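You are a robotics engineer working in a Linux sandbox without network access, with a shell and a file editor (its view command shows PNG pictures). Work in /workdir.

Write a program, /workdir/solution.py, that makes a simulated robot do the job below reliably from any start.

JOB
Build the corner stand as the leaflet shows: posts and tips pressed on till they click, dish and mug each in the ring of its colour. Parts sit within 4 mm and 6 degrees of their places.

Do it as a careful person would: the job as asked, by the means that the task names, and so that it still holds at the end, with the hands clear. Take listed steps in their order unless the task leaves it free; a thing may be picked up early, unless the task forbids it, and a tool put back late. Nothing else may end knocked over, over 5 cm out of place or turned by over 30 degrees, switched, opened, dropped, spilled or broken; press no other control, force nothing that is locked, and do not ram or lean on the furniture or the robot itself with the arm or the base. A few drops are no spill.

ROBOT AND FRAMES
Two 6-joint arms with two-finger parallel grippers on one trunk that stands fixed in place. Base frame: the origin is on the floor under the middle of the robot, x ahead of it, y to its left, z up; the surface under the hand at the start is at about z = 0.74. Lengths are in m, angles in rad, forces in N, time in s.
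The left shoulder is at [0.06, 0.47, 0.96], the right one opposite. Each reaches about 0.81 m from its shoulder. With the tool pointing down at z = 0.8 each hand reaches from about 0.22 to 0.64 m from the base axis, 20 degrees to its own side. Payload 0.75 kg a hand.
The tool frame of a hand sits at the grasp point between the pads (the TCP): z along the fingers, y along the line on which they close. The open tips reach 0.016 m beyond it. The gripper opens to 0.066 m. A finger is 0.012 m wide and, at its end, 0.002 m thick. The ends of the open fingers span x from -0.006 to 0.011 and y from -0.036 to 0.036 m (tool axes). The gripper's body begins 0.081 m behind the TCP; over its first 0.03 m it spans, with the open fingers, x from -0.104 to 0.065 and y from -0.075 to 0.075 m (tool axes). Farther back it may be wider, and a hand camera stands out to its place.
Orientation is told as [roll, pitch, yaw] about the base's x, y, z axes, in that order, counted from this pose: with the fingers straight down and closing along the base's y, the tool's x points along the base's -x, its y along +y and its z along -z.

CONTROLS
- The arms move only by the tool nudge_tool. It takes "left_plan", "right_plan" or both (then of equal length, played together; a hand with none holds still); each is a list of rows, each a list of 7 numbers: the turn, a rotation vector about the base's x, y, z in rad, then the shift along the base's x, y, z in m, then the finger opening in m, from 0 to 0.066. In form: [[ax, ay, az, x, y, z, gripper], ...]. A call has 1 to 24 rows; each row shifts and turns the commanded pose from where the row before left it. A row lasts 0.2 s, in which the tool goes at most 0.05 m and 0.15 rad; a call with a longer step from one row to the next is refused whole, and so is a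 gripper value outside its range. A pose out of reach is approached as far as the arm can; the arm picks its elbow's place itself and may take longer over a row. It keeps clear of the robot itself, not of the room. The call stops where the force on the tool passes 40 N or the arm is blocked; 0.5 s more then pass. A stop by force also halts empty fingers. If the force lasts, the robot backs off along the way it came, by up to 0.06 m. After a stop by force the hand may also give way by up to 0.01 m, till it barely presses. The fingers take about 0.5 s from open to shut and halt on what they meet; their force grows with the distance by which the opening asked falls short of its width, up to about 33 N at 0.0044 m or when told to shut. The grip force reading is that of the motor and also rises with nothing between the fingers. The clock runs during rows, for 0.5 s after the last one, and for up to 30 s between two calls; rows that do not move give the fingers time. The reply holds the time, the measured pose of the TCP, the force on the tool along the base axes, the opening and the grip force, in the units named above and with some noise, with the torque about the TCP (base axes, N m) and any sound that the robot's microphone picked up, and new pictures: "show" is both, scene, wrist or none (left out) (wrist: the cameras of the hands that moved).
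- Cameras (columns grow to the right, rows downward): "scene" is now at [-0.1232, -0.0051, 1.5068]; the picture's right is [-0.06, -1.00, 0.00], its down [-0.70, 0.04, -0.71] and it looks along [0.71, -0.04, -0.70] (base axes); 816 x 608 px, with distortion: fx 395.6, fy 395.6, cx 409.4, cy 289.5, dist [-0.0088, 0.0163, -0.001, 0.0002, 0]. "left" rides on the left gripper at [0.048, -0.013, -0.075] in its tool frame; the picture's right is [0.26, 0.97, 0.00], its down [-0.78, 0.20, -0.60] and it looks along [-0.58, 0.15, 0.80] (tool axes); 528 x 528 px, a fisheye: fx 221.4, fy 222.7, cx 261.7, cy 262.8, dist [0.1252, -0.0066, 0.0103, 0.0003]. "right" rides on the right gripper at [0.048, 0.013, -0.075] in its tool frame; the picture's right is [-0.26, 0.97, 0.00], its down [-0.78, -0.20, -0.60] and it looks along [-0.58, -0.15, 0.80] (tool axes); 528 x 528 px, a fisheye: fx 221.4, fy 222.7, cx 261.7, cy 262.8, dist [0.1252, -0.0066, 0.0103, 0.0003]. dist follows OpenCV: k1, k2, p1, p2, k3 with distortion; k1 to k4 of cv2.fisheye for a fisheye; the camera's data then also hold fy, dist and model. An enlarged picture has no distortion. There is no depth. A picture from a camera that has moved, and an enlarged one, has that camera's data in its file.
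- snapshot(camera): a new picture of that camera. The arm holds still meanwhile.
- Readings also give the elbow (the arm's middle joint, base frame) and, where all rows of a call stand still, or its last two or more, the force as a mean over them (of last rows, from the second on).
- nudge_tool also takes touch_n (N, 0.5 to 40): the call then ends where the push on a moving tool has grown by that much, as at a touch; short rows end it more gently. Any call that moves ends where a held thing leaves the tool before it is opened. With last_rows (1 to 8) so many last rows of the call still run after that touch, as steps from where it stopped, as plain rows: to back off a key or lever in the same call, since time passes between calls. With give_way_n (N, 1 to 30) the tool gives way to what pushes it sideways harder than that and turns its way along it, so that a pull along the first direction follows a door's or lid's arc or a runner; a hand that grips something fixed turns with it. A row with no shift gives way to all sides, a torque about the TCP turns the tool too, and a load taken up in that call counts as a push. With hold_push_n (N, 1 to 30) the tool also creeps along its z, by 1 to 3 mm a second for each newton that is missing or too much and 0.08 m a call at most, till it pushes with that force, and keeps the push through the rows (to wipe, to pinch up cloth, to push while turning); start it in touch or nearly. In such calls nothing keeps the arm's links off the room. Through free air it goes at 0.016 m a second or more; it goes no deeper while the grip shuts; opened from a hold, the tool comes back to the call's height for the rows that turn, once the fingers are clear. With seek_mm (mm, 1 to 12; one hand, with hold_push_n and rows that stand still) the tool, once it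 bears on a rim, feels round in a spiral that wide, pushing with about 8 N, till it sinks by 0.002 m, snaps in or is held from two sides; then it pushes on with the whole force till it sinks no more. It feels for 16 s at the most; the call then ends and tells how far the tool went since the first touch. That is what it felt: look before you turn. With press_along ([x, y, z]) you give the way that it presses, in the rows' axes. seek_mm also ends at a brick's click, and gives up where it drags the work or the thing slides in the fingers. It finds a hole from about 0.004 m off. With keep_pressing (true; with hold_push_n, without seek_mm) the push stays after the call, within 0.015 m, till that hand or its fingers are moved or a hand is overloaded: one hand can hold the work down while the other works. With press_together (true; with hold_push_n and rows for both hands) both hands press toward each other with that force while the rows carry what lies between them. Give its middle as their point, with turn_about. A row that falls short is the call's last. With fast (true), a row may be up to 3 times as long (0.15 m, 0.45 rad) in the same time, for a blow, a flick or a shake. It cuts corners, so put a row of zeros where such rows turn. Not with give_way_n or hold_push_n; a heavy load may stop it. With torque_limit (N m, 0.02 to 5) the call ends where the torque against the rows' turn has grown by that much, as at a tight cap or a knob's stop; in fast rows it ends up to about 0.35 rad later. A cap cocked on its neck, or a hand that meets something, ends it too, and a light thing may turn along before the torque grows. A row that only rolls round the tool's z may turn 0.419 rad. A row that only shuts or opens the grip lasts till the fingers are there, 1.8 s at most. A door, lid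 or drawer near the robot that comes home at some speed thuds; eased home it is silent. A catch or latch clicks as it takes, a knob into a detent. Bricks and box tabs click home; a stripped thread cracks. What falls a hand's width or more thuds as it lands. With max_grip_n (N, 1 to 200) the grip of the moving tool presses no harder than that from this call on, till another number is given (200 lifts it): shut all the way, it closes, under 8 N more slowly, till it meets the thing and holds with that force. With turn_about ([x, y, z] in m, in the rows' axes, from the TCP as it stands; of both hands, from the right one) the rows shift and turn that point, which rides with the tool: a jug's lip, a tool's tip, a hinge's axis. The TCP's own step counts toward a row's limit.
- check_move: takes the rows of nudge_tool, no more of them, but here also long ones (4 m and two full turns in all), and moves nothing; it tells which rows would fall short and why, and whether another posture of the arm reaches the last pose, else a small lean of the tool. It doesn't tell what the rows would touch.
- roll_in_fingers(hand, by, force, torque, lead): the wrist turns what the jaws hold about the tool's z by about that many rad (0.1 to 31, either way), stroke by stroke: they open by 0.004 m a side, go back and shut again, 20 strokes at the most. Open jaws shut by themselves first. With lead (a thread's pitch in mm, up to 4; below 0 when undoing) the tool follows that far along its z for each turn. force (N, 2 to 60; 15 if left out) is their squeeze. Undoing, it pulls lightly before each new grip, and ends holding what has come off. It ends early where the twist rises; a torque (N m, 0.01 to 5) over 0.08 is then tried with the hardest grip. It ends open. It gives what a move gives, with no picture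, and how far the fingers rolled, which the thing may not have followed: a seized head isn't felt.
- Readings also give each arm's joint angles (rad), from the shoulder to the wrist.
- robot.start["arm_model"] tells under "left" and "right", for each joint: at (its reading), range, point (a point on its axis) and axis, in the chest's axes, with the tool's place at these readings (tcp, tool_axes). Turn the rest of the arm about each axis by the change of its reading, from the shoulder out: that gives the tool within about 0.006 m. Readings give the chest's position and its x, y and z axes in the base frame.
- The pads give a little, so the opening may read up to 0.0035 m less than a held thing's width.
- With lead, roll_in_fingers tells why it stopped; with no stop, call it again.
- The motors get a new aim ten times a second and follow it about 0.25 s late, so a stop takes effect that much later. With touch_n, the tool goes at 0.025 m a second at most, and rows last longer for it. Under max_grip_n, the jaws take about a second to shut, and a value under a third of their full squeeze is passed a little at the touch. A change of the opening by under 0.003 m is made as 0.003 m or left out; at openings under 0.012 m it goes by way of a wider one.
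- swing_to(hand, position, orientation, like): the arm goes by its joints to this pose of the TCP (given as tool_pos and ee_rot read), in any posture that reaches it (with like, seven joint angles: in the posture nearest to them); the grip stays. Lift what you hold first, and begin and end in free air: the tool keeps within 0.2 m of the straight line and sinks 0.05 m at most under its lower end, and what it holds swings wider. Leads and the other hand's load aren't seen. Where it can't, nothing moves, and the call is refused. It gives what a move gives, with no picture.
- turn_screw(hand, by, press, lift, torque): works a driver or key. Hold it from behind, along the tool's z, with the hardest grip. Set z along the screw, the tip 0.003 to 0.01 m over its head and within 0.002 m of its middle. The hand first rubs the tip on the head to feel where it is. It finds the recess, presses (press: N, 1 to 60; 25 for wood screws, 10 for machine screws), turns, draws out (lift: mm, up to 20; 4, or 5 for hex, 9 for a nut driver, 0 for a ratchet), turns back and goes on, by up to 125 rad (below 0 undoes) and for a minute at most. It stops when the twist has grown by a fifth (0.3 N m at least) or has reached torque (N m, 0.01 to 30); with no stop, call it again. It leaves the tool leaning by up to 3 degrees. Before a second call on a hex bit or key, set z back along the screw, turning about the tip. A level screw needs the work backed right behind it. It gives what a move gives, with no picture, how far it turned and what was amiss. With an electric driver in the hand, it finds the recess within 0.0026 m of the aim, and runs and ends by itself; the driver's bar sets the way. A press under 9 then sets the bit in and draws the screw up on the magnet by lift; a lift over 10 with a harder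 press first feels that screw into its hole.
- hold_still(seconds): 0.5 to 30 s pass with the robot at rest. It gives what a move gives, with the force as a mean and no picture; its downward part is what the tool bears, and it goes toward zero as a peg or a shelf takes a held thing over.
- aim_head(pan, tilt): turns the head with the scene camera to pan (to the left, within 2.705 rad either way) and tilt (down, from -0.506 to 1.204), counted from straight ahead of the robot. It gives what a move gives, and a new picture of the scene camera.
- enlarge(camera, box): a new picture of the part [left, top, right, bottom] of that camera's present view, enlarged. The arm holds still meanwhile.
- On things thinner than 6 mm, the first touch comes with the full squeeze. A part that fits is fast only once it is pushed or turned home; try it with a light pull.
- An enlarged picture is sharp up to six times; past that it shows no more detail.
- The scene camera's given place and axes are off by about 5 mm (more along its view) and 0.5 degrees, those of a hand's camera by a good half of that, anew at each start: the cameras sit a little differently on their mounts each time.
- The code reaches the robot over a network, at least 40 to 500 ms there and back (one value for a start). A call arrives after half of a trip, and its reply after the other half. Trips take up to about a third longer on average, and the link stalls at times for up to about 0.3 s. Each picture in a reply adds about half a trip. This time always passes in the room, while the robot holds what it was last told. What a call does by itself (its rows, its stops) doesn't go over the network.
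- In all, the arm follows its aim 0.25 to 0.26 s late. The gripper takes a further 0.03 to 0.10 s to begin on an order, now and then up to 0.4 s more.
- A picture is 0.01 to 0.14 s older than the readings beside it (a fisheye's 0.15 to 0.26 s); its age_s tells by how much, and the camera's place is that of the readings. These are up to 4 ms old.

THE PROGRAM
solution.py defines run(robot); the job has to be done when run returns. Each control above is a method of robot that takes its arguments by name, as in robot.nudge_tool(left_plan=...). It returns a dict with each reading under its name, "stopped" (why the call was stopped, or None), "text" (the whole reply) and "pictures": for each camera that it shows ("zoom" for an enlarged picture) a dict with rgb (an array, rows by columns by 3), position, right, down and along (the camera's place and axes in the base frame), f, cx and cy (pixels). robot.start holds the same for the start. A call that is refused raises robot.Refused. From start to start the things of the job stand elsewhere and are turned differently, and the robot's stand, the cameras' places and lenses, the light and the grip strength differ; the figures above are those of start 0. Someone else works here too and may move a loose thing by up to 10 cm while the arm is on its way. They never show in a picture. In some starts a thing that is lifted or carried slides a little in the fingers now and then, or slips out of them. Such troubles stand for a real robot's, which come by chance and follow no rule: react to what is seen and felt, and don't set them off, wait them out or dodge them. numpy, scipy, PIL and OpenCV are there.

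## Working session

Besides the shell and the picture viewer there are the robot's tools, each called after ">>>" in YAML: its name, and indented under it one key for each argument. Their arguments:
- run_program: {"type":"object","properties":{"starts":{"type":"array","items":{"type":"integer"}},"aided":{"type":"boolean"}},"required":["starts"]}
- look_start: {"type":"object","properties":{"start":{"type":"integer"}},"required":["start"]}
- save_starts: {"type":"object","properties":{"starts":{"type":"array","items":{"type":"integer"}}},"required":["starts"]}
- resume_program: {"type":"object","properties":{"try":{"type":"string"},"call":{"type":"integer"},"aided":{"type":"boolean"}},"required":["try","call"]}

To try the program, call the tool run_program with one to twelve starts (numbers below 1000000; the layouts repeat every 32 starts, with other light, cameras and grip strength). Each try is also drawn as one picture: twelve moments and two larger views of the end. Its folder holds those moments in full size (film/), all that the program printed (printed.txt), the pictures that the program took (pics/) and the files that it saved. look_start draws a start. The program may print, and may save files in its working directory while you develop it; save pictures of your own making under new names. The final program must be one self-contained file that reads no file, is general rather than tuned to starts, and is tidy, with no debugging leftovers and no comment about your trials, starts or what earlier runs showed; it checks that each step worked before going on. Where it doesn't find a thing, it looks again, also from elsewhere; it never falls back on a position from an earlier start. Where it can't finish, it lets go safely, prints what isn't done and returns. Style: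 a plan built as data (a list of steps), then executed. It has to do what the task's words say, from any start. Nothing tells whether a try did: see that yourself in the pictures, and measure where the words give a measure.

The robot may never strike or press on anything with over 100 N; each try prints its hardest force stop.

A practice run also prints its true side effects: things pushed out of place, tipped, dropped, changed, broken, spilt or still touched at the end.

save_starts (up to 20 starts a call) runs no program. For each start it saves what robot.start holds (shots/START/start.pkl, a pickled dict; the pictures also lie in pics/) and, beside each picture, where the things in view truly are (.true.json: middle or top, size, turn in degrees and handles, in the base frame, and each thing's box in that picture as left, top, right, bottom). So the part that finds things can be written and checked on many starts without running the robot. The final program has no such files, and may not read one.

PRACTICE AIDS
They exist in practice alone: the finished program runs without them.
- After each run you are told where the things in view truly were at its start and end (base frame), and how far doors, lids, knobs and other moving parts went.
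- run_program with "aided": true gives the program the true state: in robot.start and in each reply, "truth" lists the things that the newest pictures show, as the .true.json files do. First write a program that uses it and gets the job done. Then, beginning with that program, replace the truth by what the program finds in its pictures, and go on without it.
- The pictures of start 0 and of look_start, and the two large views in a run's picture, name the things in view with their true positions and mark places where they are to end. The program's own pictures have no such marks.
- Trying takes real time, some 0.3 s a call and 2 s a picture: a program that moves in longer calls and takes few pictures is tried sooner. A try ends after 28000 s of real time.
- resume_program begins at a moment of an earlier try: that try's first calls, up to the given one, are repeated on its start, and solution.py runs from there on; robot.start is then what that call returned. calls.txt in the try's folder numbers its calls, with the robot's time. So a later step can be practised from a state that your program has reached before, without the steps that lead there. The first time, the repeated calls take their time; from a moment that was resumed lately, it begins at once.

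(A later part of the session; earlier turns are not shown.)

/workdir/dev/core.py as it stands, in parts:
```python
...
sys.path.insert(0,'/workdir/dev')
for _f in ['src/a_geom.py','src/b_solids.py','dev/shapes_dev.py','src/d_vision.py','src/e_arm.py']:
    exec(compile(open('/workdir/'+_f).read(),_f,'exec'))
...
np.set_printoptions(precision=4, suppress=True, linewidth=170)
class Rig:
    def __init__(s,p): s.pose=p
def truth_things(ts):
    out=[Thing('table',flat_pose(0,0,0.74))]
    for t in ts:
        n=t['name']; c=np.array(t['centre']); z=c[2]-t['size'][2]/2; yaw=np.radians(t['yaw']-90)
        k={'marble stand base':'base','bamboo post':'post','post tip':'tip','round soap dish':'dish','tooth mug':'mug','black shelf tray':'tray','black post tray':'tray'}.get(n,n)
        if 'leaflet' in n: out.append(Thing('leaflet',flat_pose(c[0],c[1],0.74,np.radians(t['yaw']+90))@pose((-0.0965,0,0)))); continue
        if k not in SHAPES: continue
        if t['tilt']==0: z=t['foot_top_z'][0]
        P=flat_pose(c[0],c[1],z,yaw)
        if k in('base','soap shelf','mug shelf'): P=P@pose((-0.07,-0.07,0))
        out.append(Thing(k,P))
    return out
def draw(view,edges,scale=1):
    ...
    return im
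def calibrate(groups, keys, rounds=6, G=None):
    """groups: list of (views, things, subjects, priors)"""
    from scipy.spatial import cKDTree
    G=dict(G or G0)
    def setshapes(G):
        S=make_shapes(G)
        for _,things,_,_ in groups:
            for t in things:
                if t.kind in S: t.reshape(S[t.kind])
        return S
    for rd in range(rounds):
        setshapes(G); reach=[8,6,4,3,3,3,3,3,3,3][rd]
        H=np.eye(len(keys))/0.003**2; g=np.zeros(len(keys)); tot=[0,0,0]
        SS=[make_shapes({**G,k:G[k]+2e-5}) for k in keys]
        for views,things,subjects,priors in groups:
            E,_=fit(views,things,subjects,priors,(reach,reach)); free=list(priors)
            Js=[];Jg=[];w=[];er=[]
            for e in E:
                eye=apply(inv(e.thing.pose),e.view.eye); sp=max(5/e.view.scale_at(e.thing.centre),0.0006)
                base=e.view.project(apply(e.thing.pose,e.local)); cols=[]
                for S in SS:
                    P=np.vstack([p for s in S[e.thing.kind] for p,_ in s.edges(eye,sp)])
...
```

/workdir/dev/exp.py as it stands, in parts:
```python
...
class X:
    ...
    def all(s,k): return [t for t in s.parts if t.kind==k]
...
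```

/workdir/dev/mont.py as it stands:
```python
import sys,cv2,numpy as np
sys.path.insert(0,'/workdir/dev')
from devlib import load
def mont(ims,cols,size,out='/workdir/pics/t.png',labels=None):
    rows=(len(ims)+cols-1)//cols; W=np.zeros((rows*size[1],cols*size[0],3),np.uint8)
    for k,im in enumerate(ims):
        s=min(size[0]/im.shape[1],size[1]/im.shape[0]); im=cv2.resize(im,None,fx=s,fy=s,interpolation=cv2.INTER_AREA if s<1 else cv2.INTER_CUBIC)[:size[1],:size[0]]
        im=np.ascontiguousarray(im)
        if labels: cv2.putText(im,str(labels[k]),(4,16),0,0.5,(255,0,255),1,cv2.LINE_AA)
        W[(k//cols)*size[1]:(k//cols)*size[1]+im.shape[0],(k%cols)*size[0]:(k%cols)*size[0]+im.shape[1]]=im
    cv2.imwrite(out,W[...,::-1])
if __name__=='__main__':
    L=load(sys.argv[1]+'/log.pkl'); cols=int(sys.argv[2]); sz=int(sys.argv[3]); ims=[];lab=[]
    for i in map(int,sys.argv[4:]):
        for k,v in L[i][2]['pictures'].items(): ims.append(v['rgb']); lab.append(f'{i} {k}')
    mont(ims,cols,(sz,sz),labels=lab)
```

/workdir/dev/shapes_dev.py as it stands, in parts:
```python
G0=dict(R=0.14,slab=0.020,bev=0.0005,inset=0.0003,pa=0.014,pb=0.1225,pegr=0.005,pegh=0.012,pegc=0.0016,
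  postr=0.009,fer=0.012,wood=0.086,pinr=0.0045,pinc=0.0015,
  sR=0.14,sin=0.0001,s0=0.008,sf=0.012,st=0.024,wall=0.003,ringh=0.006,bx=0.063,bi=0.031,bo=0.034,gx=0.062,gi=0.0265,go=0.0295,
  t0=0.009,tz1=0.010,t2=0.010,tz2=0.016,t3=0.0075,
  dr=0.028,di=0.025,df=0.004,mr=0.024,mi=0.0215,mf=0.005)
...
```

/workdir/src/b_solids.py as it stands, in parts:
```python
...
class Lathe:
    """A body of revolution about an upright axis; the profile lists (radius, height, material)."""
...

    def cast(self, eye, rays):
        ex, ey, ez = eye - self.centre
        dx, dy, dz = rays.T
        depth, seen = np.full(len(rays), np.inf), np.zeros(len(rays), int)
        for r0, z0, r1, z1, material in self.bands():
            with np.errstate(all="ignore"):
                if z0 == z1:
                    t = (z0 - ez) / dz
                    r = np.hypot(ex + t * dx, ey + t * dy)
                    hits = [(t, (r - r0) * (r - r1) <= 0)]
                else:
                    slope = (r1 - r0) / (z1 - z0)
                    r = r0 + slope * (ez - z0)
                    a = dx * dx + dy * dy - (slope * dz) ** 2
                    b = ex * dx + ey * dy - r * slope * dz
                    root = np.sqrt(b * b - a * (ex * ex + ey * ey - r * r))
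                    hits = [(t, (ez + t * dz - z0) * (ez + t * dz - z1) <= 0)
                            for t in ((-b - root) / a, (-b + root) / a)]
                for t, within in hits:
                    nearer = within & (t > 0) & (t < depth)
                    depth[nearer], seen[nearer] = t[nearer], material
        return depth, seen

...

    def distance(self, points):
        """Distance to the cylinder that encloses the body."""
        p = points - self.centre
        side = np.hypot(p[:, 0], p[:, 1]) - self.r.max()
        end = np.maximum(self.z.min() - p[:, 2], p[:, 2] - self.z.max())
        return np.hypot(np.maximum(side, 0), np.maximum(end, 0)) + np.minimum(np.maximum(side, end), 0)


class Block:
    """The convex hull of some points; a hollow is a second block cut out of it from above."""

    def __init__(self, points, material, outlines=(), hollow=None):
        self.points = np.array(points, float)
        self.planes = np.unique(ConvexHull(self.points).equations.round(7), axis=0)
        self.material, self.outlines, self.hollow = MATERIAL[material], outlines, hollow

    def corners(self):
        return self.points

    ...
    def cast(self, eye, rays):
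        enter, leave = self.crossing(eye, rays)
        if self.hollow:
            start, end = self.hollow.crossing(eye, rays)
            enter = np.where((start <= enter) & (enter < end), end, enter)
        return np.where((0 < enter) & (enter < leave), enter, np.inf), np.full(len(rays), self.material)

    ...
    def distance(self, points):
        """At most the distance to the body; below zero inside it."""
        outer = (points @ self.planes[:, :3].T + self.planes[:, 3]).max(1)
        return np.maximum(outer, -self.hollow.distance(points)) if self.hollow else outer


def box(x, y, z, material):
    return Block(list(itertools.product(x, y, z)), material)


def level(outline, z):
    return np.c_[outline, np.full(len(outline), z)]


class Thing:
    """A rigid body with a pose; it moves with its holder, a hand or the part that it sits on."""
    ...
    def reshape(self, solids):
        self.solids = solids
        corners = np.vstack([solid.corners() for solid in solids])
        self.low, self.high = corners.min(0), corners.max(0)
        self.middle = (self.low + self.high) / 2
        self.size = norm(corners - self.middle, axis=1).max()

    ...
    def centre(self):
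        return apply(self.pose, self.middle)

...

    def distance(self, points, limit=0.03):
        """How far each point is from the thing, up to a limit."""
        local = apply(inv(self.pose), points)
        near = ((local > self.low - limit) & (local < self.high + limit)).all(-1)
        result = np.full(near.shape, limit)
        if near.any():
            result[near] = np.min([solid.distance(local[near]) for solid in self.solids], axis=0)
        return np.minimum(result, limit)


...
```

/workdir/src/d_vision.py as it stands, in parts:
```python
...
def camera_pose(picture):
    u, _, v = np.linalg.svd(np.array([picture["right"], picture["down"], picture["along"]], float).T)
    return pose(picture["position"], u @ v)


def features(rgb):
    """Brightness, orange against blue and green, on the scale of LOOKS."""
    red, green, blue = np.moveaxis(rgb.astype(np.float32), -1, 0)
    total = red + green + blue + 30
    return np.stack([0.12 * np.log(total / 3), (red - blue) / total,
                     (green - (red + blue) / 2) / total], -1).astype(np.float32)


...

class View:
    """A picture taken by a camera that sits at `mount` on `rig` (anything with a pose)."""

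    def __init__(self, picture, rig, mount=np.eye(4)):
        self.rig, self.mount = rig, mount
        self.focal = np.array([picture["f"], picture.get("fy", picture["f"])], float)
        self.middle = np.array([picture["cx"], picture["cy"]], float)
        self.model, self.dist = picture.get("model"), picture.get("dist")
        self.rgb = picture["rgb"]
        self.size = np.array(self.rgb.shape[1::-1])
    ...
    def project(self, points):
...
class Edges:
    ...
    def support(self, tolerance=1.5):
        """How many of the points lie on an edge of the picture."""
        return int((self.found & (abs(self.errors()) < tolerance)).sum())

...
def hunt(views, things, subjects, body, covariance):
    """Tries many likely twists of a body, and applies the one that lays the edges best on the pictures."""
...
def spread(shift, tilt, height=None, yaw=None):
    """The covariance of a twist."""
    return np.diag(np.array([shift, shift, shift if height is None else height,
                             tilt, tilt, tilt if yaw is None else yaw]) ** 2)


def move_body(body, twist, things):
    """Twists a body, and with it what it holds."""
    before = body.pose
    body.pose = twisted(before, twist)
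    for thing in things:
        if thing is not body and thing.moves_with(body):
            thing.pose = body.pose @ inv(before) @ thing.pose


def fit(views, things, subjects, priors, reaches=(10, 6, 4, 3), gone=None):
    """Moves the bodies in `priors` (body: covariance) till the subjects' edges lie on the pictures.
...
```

View /workdir/pics/t.png

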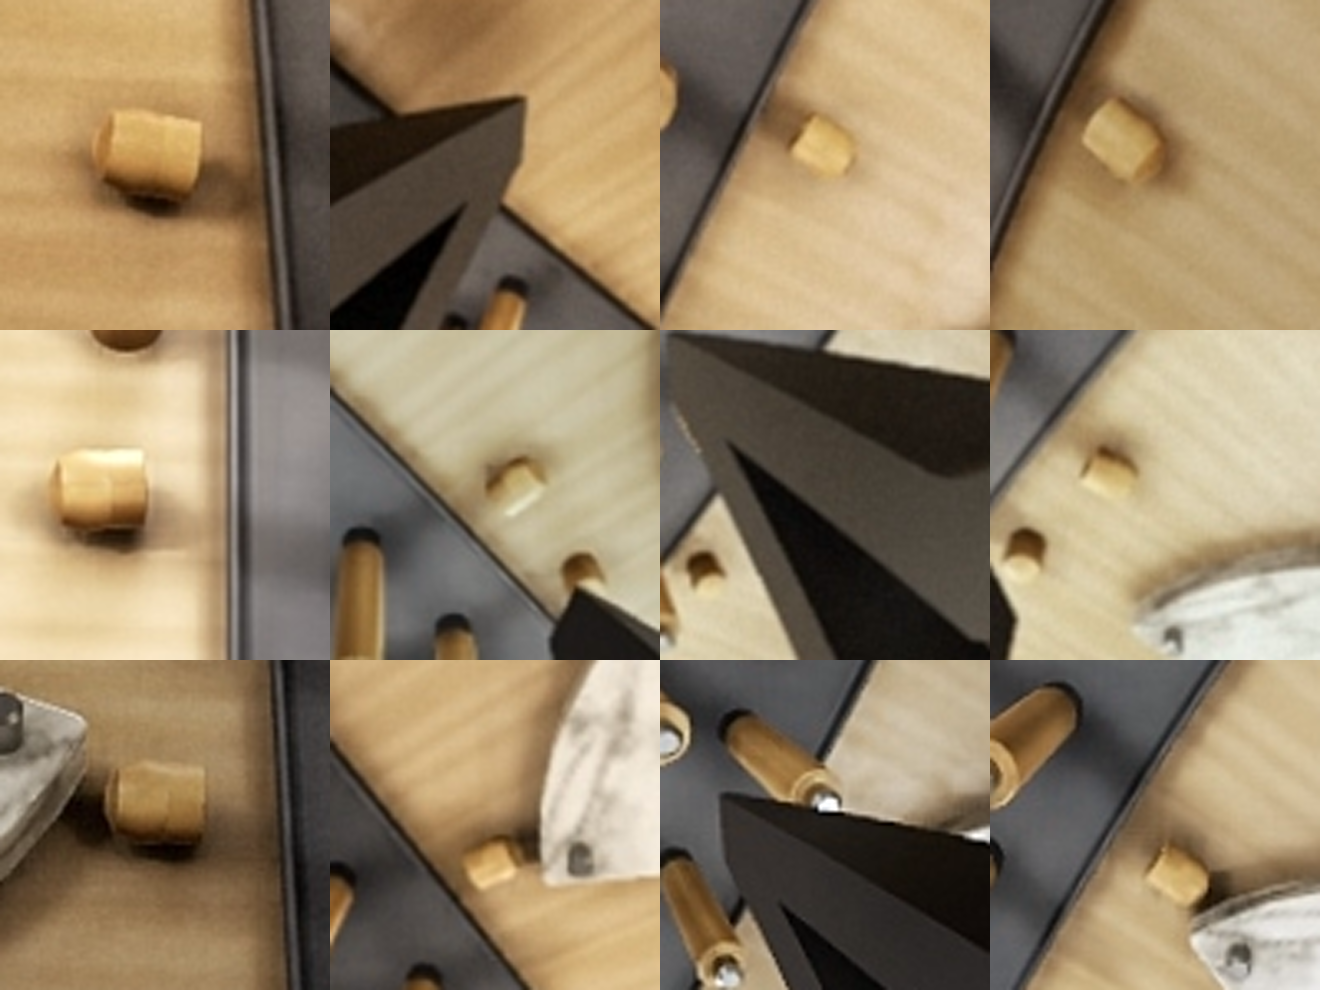

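```bash
cd /workdir && mkdir -p old && cp -r src old/src1 && cp dev/core.py dev/exp.py dev/shapes_dev.py old/
python3 - <<'E'
import sys; sys.path.insert(0,'/workdir/dev')
from devlib import load
L=load('/workdir/runs/012_start0/log.pkl')
for n,kw,r in L:
    if 'heard' in r.get('text',''): print([k for k in r if k not in('pictures','truth','text')], r.get('heard')); break
for s in (2,7,15,30):
    L=load(f'/workdir/runs/014_start{s}/log.pkl'); print([(r['left_finger_gap'],r['left_gripper_force']) for n,kw,r in L[12:14]],[(r['right_finger_gap'],r['right_gripper_force']) for n,kw,r in L[22:24]], L[3][2].keys() if s==2 else '')
E
cat > src/a_geom.py <<'E'
import functools
import itertools
from typing import NamedTuple

import cv2
import numpy as np
from scipy.linalg import block_diag
from scipy.ndimage import gaussian_filter1d
from scipy.spatial import ConvexHull
from scipy.spatial.transform import Rotation


class Trouble(Exception):
    """A step did not go as planned."""


# ----------------------------------------------------------------------------
# Poses (4 x 4 matrices in the base frame)
# ----------------------------------------------------------------------------

X, Y, Z = range(3)
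UP = np.array([0.0, 0.0, 1.0])
inv, norm = np.linalg.inv, np.linalg.norm


def turn(vector):
    return cv2.Rodrigues(np.array(vector, float))[0]


def pose(position=(0, 0, 0), axes=np.eye(3)):
    frames = np.zeros(np.shape(position)[:-1] + (4, 4)) + np.eye(4)
    frames[..., :3, :3], frames[..., :3, 3] = axes, position
    return frames


def about(axis, angles):
    """Turns about the X, Y or Z axis."""
    frames = np.zeros(np.shape(angles) + (4, 4)) + np.eye(4)
    a, b = (axis + 1) % 3, (axis + 2) % 3
    frames[..., a, a] = frames[..., b, b] = np.cos(angles)
    frames[..., b, a], frames[..., a, b] = np.sin(angles), -np.sin(angles)
    return frames


def all_round(count):
    return about(Z, np.arange(count) * 2 * np.pi / count)


def raised(frames, height):
    return pose(np.multiply.outer(height, UP)) @ frames


def apply(frames, points):
    points = np.asarray(points, float)
    if frames.ndim == 2:
        return points @ frames[:3, :3].T + frames[:3, 3]
    return points @ np.swapaxes(frames[:, :3, :3], 1, 2) + frames[:, None, :3, 3]


def twisted(frame, twist):
    """The frame shifted by twist[:3] and turned by twist[3:] about its origin."""
    return pose(frame[:3, 3] + twist[:3], turn(twist[3:]) @ frame[:3, :3])


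def twist_between(start, goal):
    return np.r_[goal[:3, 3] - start[:3, 3], Rotation.from_matrix(goal[:3, :3] @ start[:3, :3].T).as_rotvec()]


def unit(vectors):
    vectors = np.asarray(vectors, float)
    return vectors / np.maximum(norm(vectors, axis=-1, keepdims=True), 1e-12)


def swing(a, b):
    """The shortest turn that takes direction a to direction b."""
    axis = np.cross(a, b)
    return turn(unit(axis) * np.arctan2(norm(axis), np.dot(a, b)))


def spread(shift, tilt, height=None, yaw=None):
    """The covariance of a twist."""
    return np.diag(np.array([shift, shift, shift if height is None else height,
                             tilt, tilt, tilt if yaw is None else yaw]) ** 2)


E
python3 - <<'E'
import re
s=open('/workdir/src/b_solids.py').read()
def cut(s,start,end):
    i=s.index(start); j=s.index(end,i) if end else len(s); return s[:i]+s[j:]
s=cut(s,'\n    def distance(self, points):\n        """Distance to the cyl','\n\nclass Block')
s=cut(s,'\n    def distance(self, points):\n        """At most','\n\ndef box')
s=cut(s,'\n    def distance(self, points, limit','\n\ndef cast')
s=s.replace('''        self.low, self.high = corners.min(0), corners.max(0)
        self.middle = (self.low + self.high) / 2
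''','''        self.middle = (corners.min(0) + corners.max(0)) / 2
''')
s+='''

def heights(things, spots):
    """For each spot on the table: how high the things over it reach, and the index of the topmost one."""
    eye = np.array([0.5, 0.0, 1000.0])
    rays = unit(level(spots, TABLE_TOP) - eye)
    depth, _, owner = cast(things, eye, rays)
    return np.maximum(eye[2] + rays[:, 2] * depth, TABLE_TOP), owner
'''
open('/workdir/src/b_solids.py','w').write(s)
E
cat > src/c_shapes.py <<'E'


# ----------------------------------------------------------------------------
# The things of the job. A thing's origin lies in its underside: on the axis of
# a round one, and at the square corner of the base and the shelves.
# ----------------------------------------------------------------------------

TABLE_TOP = 0.74
G = dict(R=0.14, feet=0.002, slab=0.0195, pa=0.014, pb=0.1235, pegr=0.005, pegc=0.0016,
         fer=0.011, wood=0.0855, pinr=0.0042, pinc=0.001,
         sin=-0.0008, s0=0.0088, sf=0.0116, st=0.0234, wall=0.003, ringh=0.006, bx=0.0637, bi=0.0302, bo=0.0336,
         gi=0.0261, go=0.0295, footr=0.01, disc=0.0146,
         t0=0.0092, tz1=0.0085, t2=0.0102, tz2=0.015, t3=0.0076, hole=0.0045,
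         dr=0.0272, di=0.025, dz=0.024, mr=0.024, mi=0.0215, mz=0.075,
         tl=0.17, tw=0.095, th=0.011, tb=0.0, lrun=0.13, lw=0.21, lz=0.002, lh=0.265)
SLAB_TOP, POST_RISE, SHELF_FLOOR, STUD_FOOT = 0.020, 0.085, 0.012, 0.017
PEGS = [(G["pa"], G["pa"]), (G["pb"], G["pa"]), (G["pa"], G["pb"])]
RING = (G["bx"], G["bx"])


def quadrant(inset=0.0):
    """The outline of the base and the shelves, moved inward by inset."""
    points = np.vstack([(0, 0), G["R"] * about(Z, np.linspace(0, np.pi / 2, 13))[:, :2, X]])
    after = unit(np.roll(points, -1, 0) - points)[:, ::-1] * [-1, 1]
    before = np.roll(after, 1, 0)
    return points + inset * (after + before) / (1 + (after * before).sum(1, keepdims=True))


def slab(outline, bottom, top, material, hollow=None):
    loop = np.vstack([outline, outline[:1]])
    lines = [level(loop, bottom), level(loop, top)]
    return Block(np.vstack(lines), material, lines, hollow)


def turned(material, profile, centre=(0.0, 0.0)):
    return Lathe([(r, z, material) for r, z in profile], centre)


def make_shapes():
    g = type("g", (), G)
    pegs = [(g.pa, g.pa), (g.pb, g.pa), (g.pa, g.pb)]

    def shelf(colour, inner, outer, stud, top):
        floor, rim = g.sf, g.sf + g.ringh
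        return [slab(quadrant(g.sin), g.s0, g.st, "white", slab(quadrant(g.wall), floor, 0.07, "white")),
                turned(colour, [(outer, floor), (outer, rim), (inner, rim), (inner, floor)], (g.bx, g.bx)),
                *[turned("white", [(0, 0), (g.footr, 0), (g.footr, g.disc), (stud, g.disc), (stud, top), (0, top)], peg)
                  for peg in pegs]]

    def tray_outline(inset):
        corners = np.array([(1, 1), (-1, 1), (-1, -1), (1, -1)]) * (g.tl - 0.012, g.tw - 0.012)
        angles = np.add.outer(np.arange(4), (0, 0.5, 1)).ravel() * np.pi / 2
        return np.repeat(corners, 3, 0) + (0.012 - inset) * about(Z, angles)[:, :2, X]

    sheet = np.array([(g.lrun, g.lw, g.lh), (0, g.lw, g.lz), (0, -g.lw, g.lz), (g.lrun, -g.lw, g.lh)])
    return {
        "table": [box((0.15, 1.1), (-0.8, 0.9), (-0.03, 0), "table")],
        "tray": [slab(tray_outline(0), g.tb, g.th, "tray", slab(tray_outline(0.005), 0.005, 0.06, "tray"))],
        "tray pin": [turned("tray", [(0.005, 0), (0.005, 0.009), (0, 0.009)])],
        "leaflet": [Block(np.vstack([sheet, sheet + (0.003, 0, 0)]), "paper", [sheet])],
        "base": [slab(quadrant(), g.feet, g.slab, "marble"),
                 *[turned("steel", [(g.pegr, g.slab), (g.pegr, 0.032 - g.pegc), (g.pegr - g.pegc, 0.032), (0, 0.032)], peg)
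                   for peg in pegs]],
        "soap shelf": shelf("blue", g.bi, g.bo, 0.005, 0.029),
        "mug shelf": shelf("green", g.gi, g.go, 0.004, 0.026),
        "post": [Lathe([(0, 0, None), (0.009, 0, "ferrule"), (0.009, g.fer, "ferrule"), (0.009, g.wood, "bamboo"),
                        (g.pinr, g.wood, "bamboo"), (g.pinr, 0.094 - g.pinc, "steel"), (g.pinr - g.pinc, 0.094, "steel"),
                        (0, 0.094, "steel")])],
        "tip": [turned("bamboo", [(0, 0), (g.t0, 0), (g.t0, g.tz1), (g.t2, g.tz2), (g.t3, 0.022), (0, 0.022)])],
        "dish": [turned("blue", [(0, 0), (g.dr, 0), (g.dr, g.dz), (g.di, g.dz), (g.di, 0.004), (0, 0.004)])],
        "mug": [turned("green", [(0, 0), (g.mr, 0), (g.mr, g.mz), (g.mi, g.mz), (g.mi, 0.005), (0, 0.005)])]}


SHAPES = make_shapes()
STOCK = {"tray": 2, "leaflet": 1, "soap shelf": 1, "mug shelf": 1, "base": 1, "post": 6, "mug": 1, "dish": 1, "tip": 3}
ROUND = ("post", "tip", "dish", "mug")
LYING_RADIUS = {"post": 0.009, "tip": 0.0095, "mug": 0.024}


def upright(kind, count):
    """Poses of a thing that stands with its middle over the origin, turned all round."""
    return all_round(count) @ pose(-Thing(kind, pose()).middle * (1, 1, 0))


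def lying(kind, count):
    """Poses of a round thing that lies with its middle over the origin, turned all round."""
    return raised(all_round(count) @ about(Y, np.pi / 2) @ pose(-Thing(kind, pose()).middle), LYING_RADIUS[kind])


# ----------------------------------------------------------------------------
# The robot's own shape
# ----------------------------------------------------------------------------

# Sections through a finger in the tool's frame: its extent in x, its extent outward from the gap, and z.
FINGER = [((-0.0015, 0.0082), (0.0005, 0.0023), 0.0155), ((-0.0138, 0.0156), (0.0037, 0.017), -0.02),
          ((-0.029, 0.029), (0.006, 0.028), -0.05), ((-0.029, 0.029), (0.007, 0.029), -0.08)]


def finger_sections(side, gap):
    return [np.array([(x, side * (gap / 2 + y), z) for x in xs for y in ys]) for xs, ys, z in FINGER]


def fingertips(gap, material):
    return [Block(np.vstack([end, root]), material, [np.array([root[3], end[3], end[2], end[0], root[0]])])
            for end, root, *_ in (finger_sections(side, gap) for side in (-1, 1))]


def hand_solids(side, gap):
    camera = -0.013 * side
    return [*fingertips(gap, "robot"),
            *[Block(np.vstack(finger_sections(finger, gap)[1:]), "robot") for finger in (-1, 1)],
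            box((-0.02, 0.02), (-0.076, 0.076), (-0.108, -0.079), "robot"),
            box((-0.035, 0.035), (-0.038, 0.038), (-0.23, -0.09), "robot"),
            box((-0.115, -0.035), (-0.024, 0.024), (-0.147, -0.098), "robot"),
            box((0.04, 0.066), (camera - 0.012, camera + 0.012), (-0.095, -0.07), "robot")]


def limb_solids(joints):
    cube = 0.033 * np.array(list(itertools.product((-1, 1), repeat=3)))
    return [Block(np.vstack([a + cube, b + cube]), "robot") for a, b in zip(joints, joints[1:])]
E
cat > src/e_arm.py <<'E'


# ----------------------------------------------------------------------------
# The arms
# ----------------------------------------------------------------------------

OPEN = 0.066
ROW_SHIFT, ROW_TURN, MAX_ROWS = 0.045, 0.135, 24
FINGERS_DOWN = about(Y, np.pi)

# Waist, shoulder, elbow, forearm roll, wrist and tool roll: all zero with the arm stretched straight ahead.
JOINT_AXES = (Z, Y, Y, X, Y, X)
JOINT_LOW = np.array([-2.0, -2.7, 0.45, -2.9, 0.22, -2.9])
JOINT_HIGH = np.array([2.0, -0.17, 2.7, 2.9, 2.12, 2.9])
SLACK = np.array([1.4, 11.0, 5.0, 2.2, 2.8, 1.8]) * 1e-3  # half of each joint's friction band, rad
STIFFNESS = np.array([43.0, 265.0, 227.0, 10.0, 37.0, 10.4])  # of each joint's motor, N m per rad


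def leaning(heading, lean):
    """The tool's pose with the fingers leaning from straight down toward a heading."""
    return about(Z, heading) @ about(Y, -np.asarray(lean)) @ FINGERS_DOWN


class Linkage:
    """The kinematics of an arm."""

    def __init__(self, model, chest):
        joints = np.array([*np.array(model["point"])[[1, 3, 5]], model["tcp"]]) + chest
        self.shoulder = joints[0]
        self.upper, self.fore, self.hand = norm(np.diff(joints, axis=0), axis=1)

    def frames(self, joints):
        """The frame at each joint, and last that of the tool."""
        frames = [pose(self.shoulder)]
        for axis, angle, length in zip(JOINT_AXES, joints.T, (0, self.upper, self.fore, 0, 0, self.hand)):
            frames.append(frames[-1] @ about(axis, angle) @ pose((length, 0, 0)))
        return frames[:-1] + [frames[-1] @ about(Y, np.pi / 2)]

    def tool(self, joints):
        return self.frames(joints)[-1]

    def joints(self, tools, least_bend=0.0):
        """The joint angles for poses of the tool; a pose out of reach is drawn in toward the shoulder."""
        x, y, z = (tools[..., :3, 3] - self.hand * tools[..., :3, Z] - self.shoulder).T
        cosine = (x * x + y * y + z * z - self.upper ** 2 - self.fore ** 2) / (2 * self.upper * self.fore)
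        waist, bend = np.arctan2(y, x), np.arccos(np.clip(cosine, -1, np.cos(least_bend)))
        pitch = -np.arctan2(z, np.hypot(x, y)) - np.arctan2(np.sin(bend), self.upper / self.fore + np.cos(bend))
        wrist = about(Y, -pitch - bend) @ about(Z, -waist) @ tools @ about(Y, -np.pi / 2)
        return np.stack([waist, pitch, bend, np.arctan2(wrist[..., 1, 0], -wrist[..., 2, 0]),
                         np.arccos(np.clip(wrist[..., 0, 0], -1, 1)),
                         np.arctan2(wrist[..., 0, 1], wrist[..., 0, 2])], -1)

    def jacobian(self, joints, point=(0, 0, 0)):
        """How a point of the tool moves and turns with each joint."""
        *frames, tool = self.frames(joints)
        axes = np.array([frame[:3, axis] for frame, axis in zip(frames, JOINT_AXES)])
        return np.vstack([np.cross(axes, apply(tool, point) - np.array(frames)[:, :3, 3]).T, axes.T])


class Arm:
    """One arm. Its `pose` is where the tool truly is: the readings, corrected by what the cameras saw."""

    def __init__(self, robot, name):
        self.robot, self.name, self.side = robot, name, 1 if name == "left" else -1
        self.linkage = Linkage(robot.start["arm_model"][name], np.array(robot.start["chest position"]))
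        # The errors of the readings: in the joints, in the shoulder's place, in the tool's frame,
        # and one in the tool's frame that wanders as the arm moves.
        self.error, self.wander = np.zeros(21), spread(0.0012, 0.007)
        self.covariance = block_diag(np.diag(np.square([0.025, 0.01, 0.015, 0.06, 0.03, 0.03, 0.008, 0.008, 0.003])),
                                     spread(0.003, 0.012), self.wander)
        self.hand, self.limbs = (Thing(kind, pose(), hand_solids(self.side, OPEN)) for kind in ("hand", "limbs"))
        self.held, self.clicked, self.joints = None, False, np.zeros(6)
        self.read(robot.start)
        self.camera = Rig(inv(self.pose) @ camera_pose(robot.start["pictures"][name]))
        # The motors' aim lies beyond the joints by a sag, and by the friction band on the side last taken up.
        self.aim, self.sag, self.slack, self.opening = self.joints, np.zeros(6), np.zeros(6), OPEN

    @property
    def pose(self):
        return self.hand.pose

    def reading(self, name):
        return np.array(self.reply[f"{self.name}_{name}"], float)

    def read(self, reply):
        self.reply = reply
        self.clicked |= "snap" in str(reply.get("heard"))
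        axes = Rotation.from_euler("xyz", self.reading("ee_rot")).as_matrix()
        joints = self.linkage.joints(pose(self.reading("tool_pos"), axes) @ FINGERS_DOWN)
        kept = np.exp(-norm(joints - self.joints))
        fade = np.r_[np.ones(15), np.full(6, kept)]
        self.error, self.covariance = fade * self.error, np.outer(fade, fade) * self.covariance
        self.covariance[15:, 15:] += (1 - kept ** 2) * self.wander
        self.joints, self.gap = joints, float(self.reading("finger_gap"))
        before, self.hand.pose = self.pose, self.true_pose(joints)
        if self.held:
            self.held.pose = self.pose @ inv(before) @ self.held.pose
        self.hand.reshape(hand_solids(self.side, self.gap))
        self.limbs.reshape(limb_solids([frame[:3, 3] for frame in self.linkage.frames(joints + self.error[:6])[1:4]]))

    def tool_error(self):
        return twisted(pose(), self.error[9:15] + self.error[15:])

    def true_pose(self, joints):
        return pose(self.error[6:9]) @ self.linkage.tool(joints + self.error[:6]) @ self.tool_error()

    def joints_for(self, goals, least_bend=0.0):
        tools = pose(-self.error[6:9]) @ goals @ inv(self.tool_error())
        return self.linkage.joints(tools, least_bend + self.error[2]) - self.error[:6]

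    def heading(self, point):
        x, y, _ = point - self.linkage.shoulder
        return np.arctan2(y, x)

    def error_slopes(self):
        axes = block_diag(self.pose[:3, :3], self.pose[:3, :3])
        return np.hstack([self.linkage.jacobian(self.joints + self.error[:6]), np.eye(6, 3), axes, axes])

    def doubt(self):
        """The covariance of the tool's true pose."""
        slopes = self.error_slopes()
        return slopes @ self.covariance @ slopes.T + spread(0.0002, 0.001)

    def learn(self, doubt_left):
        """Takes over a pose of the hand that was found in a picture."""
        slopes, doubt = self.error_slopes(), self.doubt()
        gain = self.covariance @ slopes.T @ inv(doubt)
        for _ in range(3):
            self.error = self.error + gain @ twist_between(self.true_pose(self.joints), self.pose)
        self.error[15:] += slopes[:, 15:].T @ twist_between(self.true_pose(self.joints), self.pose)
        self.covariance = self.covariance - gain @ (doubt - doubt_left) @ gain.T

    def play(self, aims, free=True):
        """Leads the motors' aim through a list of joint angles."""
        rows, before = [], self.joints
        for aim in aims:
            twist = twist_between(self.linkage.tool(self.aim), self.linkage.tool(aim))
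            count = int(max(norm(twist[:3]) / ROW_SHIFT, norm(twist[3:]) / ROW_TURN)) + 1
            rows += [[*map(float, np.roll(twist / count, 3)), float(self.opening)]] * count
            self.aim = aim
        for first in range(0, len(rows), MAX_ROWS):
            self.read(self.robot.nudge_tool(**{f"{self.name}_plan": rows[first:first + MAX_ROWS]}))
            stop = self.reply["stopped"] or next((key for key in self.reply if "out of reach" in key), None)
            if stop:
                self.aim, self.slack = self.joints + self.sag + self.strain(), np.zeros(6)
                raise Trouble(f"the {self.name} arm stopped: {stop}")
        if free:
            lag, moved = self.aim - self.joints - self.sag, self.joints - before
            excess = lag - np.where(moved * self.slack > 0.002, self.slack * SLACK, np.clip(lag, -SLACK, SLACK))
            self.sag = self.sag + excess * (1.0 if norm(moved) > 0.15 else 0.5)

    def strain(self):
        """How far the motors' aim lies beyond the joints, going by the force that is read."""
        load = np.r_[self.reading("ft_force"), self.reading("torque")]
        return -self.linkage.jacobian(self.joints).T @ load / STIFFNESS

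    def aims_along(self, path):
        """The aims that lead through a list of joint angles, with each joint's friction band taken up."""
        aims = []
        for joints, target in zip([self.joints, *path], path):
            self.slack = np.where(abs(target - joints) > 2e-4, np.sign(target - joints), self.slack)
            aims.append(target + self.sag + self.slack * SLACK)
        return aims

    def follow(self, path, free=True):
        """Goes through a list of joint angles and comes to rest gently."""
        *path, last, end = [self.joints, *path]
        self.play(self.aims_along([*path, last, *easing(last, end)][1:]), free)

    def move(self, goal, stride=0.02, free=True):
        """Goes to a true pose along a straight line."""
        twist = twist_between(self.pose, goal)
        count = int(max(norm(twist[:3]) / stride, norm(twist[3:]) / 0.08)) + 1
        line = np.array([twisted(self.pose, twist * k / count) for k in range(1, count + 1)])
        path = self.joints_for(line, JOINT_LOW[2] - 0.05)
        if abs(np.diff([self.joints, *path], axis=0)).max() > 0.8:
            raise Trouble(f"the {self.name} wrist cannot follow a straight line here")
        self.follow(path, free)

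    def settle(self, goal, point, across=0.0007, angle=0.025, tries=4):
        """Brings a point of the tool to where it would be at the goal, as nearly as a few small steps can."""
        tolerance = np.array([across, across, 0.002, angle, angle, angle])
        for _ in range(tries):
            miss = twist_between(self.pose @ pose(point), goal @ pose(point))
            if norm(miss[:2]) < across and (abs(miss) < tolerance).all():
                return
            jacobian = self.linkage.jacobian(self.joints + self.error[:6], point)
            step = self.least_step(jacobian / tolerance[:, None], miss / tolerance)
            self.play(easing(self.aim, np.where(step == 0, self.aim, self.aims_along([self.joints + step])[0])))

    def least_step(self, jacobian, miss):
        """The joints' step for a small miss; a joint turns back through its friction band only if it must."""
        choices = []
        for still in itertools.product((False, True), repeat=2):
            moving, step = ~np.array([False, *still, False, False, False]), np.zeros(6)
            step[moving] = np.linalg.lstsq(jacobian[:, moving], miss, rcond=None)[0]
            scatter = moving * (0.0003 + 0.15 * abs(step) + 0.1 * SLACK * abs(np.sign(step) - self.slack))
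            choices.append((norm(jacobian @ step - miss) ** 2 + norm(jacobian * scatter) ** 2, step))
        return min(choices, key=lambda choice: choice[0])[1]

    def press(self, goal, point, force):
        """Holds the tool at the goal and presses down with a force that acts at a point of the tool."""
        jacobian = self.linkage.jacobian(self.joints + self.error[:6], point)
        self.slack = np.sign(np.linalg.solve(jacobian, np.r_[-force * UP, 0, 0, 0]))
        aim = self.joints_for(goal) + self.sag + self.slack * SLACK - force * jacobian[Z] / STIFFNESS
        self.play(np.linspace(self.aim, aim, 5)[1:], free=False)

    def grip(self, opening):
        self.opening = opening
        self.rest()

    def rest(self):
        self.play([self.aim], free=False)


def easing(start, end):
    return [start + share * (end - start) for share in (0.6, 0.9, 1.0)]
E
```

```text
['stopped', 'time', 'left_tool_pos', 'left_ee_rot', 'left_ft_force', 'left_torque', 'left_finger_gap', 'left_gripper_force', 'left_joint angles', 'left_elbow', 'right_tool_pos', 'right_ee_rot', 'right_ft_force', 'right_torque', 'right_finger_gap', 'right_gripper_force', 'right_joint angles', 'right_elbow', "right joints allow a turn about the tool's z of", 'chest position', 'chest axes', 'head pan, tilt', 'heard'] snap
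[(0.0, 22.9), (0.0, 23.1)] [(0.0, 23.9), (0.0, 24.1)] dict_keys(['stopped', 'text', 'time', 'left_tool_pos', 'left_ee_rot', 'left_ft_force', 'left_torque', 'left_finger_gap', 'left_gripper_force', 'left_joint angles', 'left_elbow', 'right_tool_pos', 'right_ee_rot', 'right_ft_force', 'right_torque', 'right_finger_gap', 'right_gripper_force', 'right_joint angles', 'right_elbow', 'chest position', 'chest axes', 'head pan, tilt', 'truth', 'pictures'])
[(0.0, 19.0), (0.0, 18.8)] [(0.0, 18.5), (0.0, 18.6)] 
[(0.0, 25.6), (0.0, 25.9)] [(0.0, 25.9), (0.0, 26.2)] 
[(0.0, 25.6), (0.0, 26.1)] [(0.0, 26.2), (0.0, 25.9)] 
```

```bash
cd /workdir && python3 - <<'E'
s=open('src/d_vision.py').read()
i=s.index('def spread('); j=s.index('def move_body'); s=s[:i]+s[j:]
s=s.replace('''class View:
''','''class Rig:
    """What a camera rides on."""

    def __init__(self, frame):
        self.pose = frame


class View:
''').replace('''"""A picture taken by a camera that sits at `mount` on `rig` (anything with a pose)."""''','''"""A picture taken by a camera that sits at `mount` on `rig`."""''')
open('src/d_vision.py','w').write(s)
s=open('dev/core.py').read()
s=s.replace("['src/a_geom.py','src/b_solids.py','dev/shapes_dev.py','src/d_vision.py','src/e_arm.py']","sorted('src/'+f for f in os.listdir('/workdir/src') if f.endswith('.py'))")
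s=s.replace("class Rig:\n    def __init__(s,p): s.pose=p\n","def flat_pose(x,y,z,yaw=0.): return pose((x,y,z))@about(Z,yaw)\ndef mm(t): return (np.array(t)*[1e3,1e3,1e3,57.3,57.3,57.3][:len(t)]).round(1)\n")
s=s.replace("""        if k in('base','soap shelf','mug shelf'): P=P@pose((-0.07,-0.07,0))
""","""        if k in('base','soap shelf','mug shelf'): P=P@pose((-0.07,-0.07,0))
        if t['tilt']>80 and k=='tip': P=flat_pose(c[0],c[1],0.74,np.pi/2)@lying('tip',1)[0]
""")
s=s.replace("""def calibrate(groups, keys, rounds=6, G=None):""","""def shapes_for(g):
    keep=dict(G); G.update(g); S=make_shapes(); G.update(keep); return S
def calibrate(groups, keys, rounds=6, G=None):""").replace("G=dict(G or G0)","G=dict(G or globals()['G'])").replace("S=make_shapes(G)\n        for _","S=shapes_for(G)\n        for _").replace("SS=[make_shapes({","SS=[shapes_for({")
open('dev/core.py','w').write(s)
E
cat > dev/t9.py <<'E'
import sys,time; sys.path.insert(0,'/workdir/dev')
from core import *
ims=[]
for s in (2,3,4,7,10,13,15,18,21,25,30,31):
    L=load(f'/workdir/runs/014_start{s}/log.pkl'); head=Rig(camera_pose(L[3][2]['pictures']['scene']))
    full=View(L[3][2]['pictures']['scene'],head); zooms=[View(L[i][2]['pictures']['zoom'],head) for i in(4,5)]
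    truth=truth_things(L[3][2]['truth']); sub=truth[1:]; h0=head.pose
    hunt([full],truth,sub,head,spread(0.005,0.01)); E,_=fit(zooms,truth,sub,{head:spread(0.005,0.01)})
    print(s,mm(twist_between(h0,head.pose)),' '.join('%s %d/%d'%(k,sum(e.support() for e in E if e.thing.kind==k),sum(len(e.local) for e in E if e.thing.kind==k)) for k in STOCK))
    for t in truth:
        if t.kind=='tip' and t.centre[2]<0.753:
            u=zooms[0].project(t.centre).astype(int); f=zooms[0].features[u[1]-30:u[1]+30,u[0]-30:u[0]+30]
            m=np.median(f.reshape(-1,3),0); g=[np.repeat(np.clip(128+(f[...,k]-m[k])*(1000,500)[k],0,255).astype(np.uint8)[...,None],3,2) for k in (0,1)]
            ims.append(np.hstack([zooms[0].rgb[u[1]-30:u[1]+30,u[0]-30:u[0]+30]]+g))
mont(ims,3,(450,150))
E
python3 dev/t9.py
```

```text
2 [-14.    4.6   2.9  -0.4  -0.4  -0.2] tray 231/450 leaflet 0/0 soap shelf 208/230 mug shelf 108/186 base 323/351 post 316/434 mug 14/31 dish 16/35 tip 39/72
3 [ 8.7 -6.3 -3.4  0.8  0.7 -0.6] tray 39/194 leaflet 0/0 soap shelf 176/204 mug shelf 166/176 base 149/167 post 518/721 mug 18/56 dish 50/72 tip 69/102
4 [ 0.8 -4.8 -5.7 -0.3  0.6  0. ] tray 11/197 leaflet 0/0 soap shelf 186/209 mug shelf 172/178 base 153/163 post 516/706 mug 16/46 dish 24/73 tip 75/131
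7 [-4.8  1.8 -4.3 -0.4 -0.3 -0.4] tray 163/459 leaflet 0/0 soap shelf 187/229 mug shelf 170/188 base 291/305 post 336/438 mug 16/30 dish 18/38 tip 49/64
10 [-9.3 10.3 -0.2 -0.4 -0.7  0.4] tray 212/527 leaflet 0/0 soap shelf 190/214 mug shelf 158/183 base 246/262 post 315/418 mug 19/36 dish 16/39 tip 65/75
13 [-7.4  3.1  0.4 -0.5 -0.6 -0.4] tray 212/439 leaflet 0/0 soap shelf 211/220 mug shelf 182/184 base 275/282 post 341/435 mug 18/32 dish 16/39 tip 48/68
15 [-15.   -0.1   5.4  -0.3  -1.2   0.2] tray 134/424 leaflet 0/0 soap shelf 176/210 mug shelf 155/178 base 313/341 post 321/403 mug 11/31 dish 18/36 tip 40/58
18 [-14.    9.1  -5.   -0.2  -0.5  -0.1] tray 117/418 leaflet 0/0 soap shelf 203/216 mug shelf 154/180 base 310/343 post 339/427 mug 11/25 dish 12/34 tip 52/66
21 [-5.1  3.4 -4.7 -0.3 -0.3 -0.5] tray 179/471 leaflet 0/0 soap shelf 187/216 mug shelf 87/184 base 211/230 post 330/431 mug 5/33 dish 21/49 tip 56/79
25 [ 3.5  0.1 -1.7  0.2  0.5  0.1] tray 47/197 leaflet 0/0 soap shelf 205/211 mug shelf 174/181 base 132/172 post 516/716 mug 24/38 dish 28/74 tip 72/99
30 [-0.3 -1.9 -2.3 -0.8  0.  -0.5] tray 48/194 leaflet 0/0 soap shelf 196/207 mug shelf 173/179 base 149/178 post 381/593 mug 8/32 dish 18/50 tip 77/130
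31 [-9.2  5.5 -8.2 -0.3 -0.4 -0.5] tray 175/469 leaflet 0/0 soap shelf 173/215 mug shelf 157/183 base 240/246 post 317/418 mug 16/34 dish 13/29 tip 56/85
```

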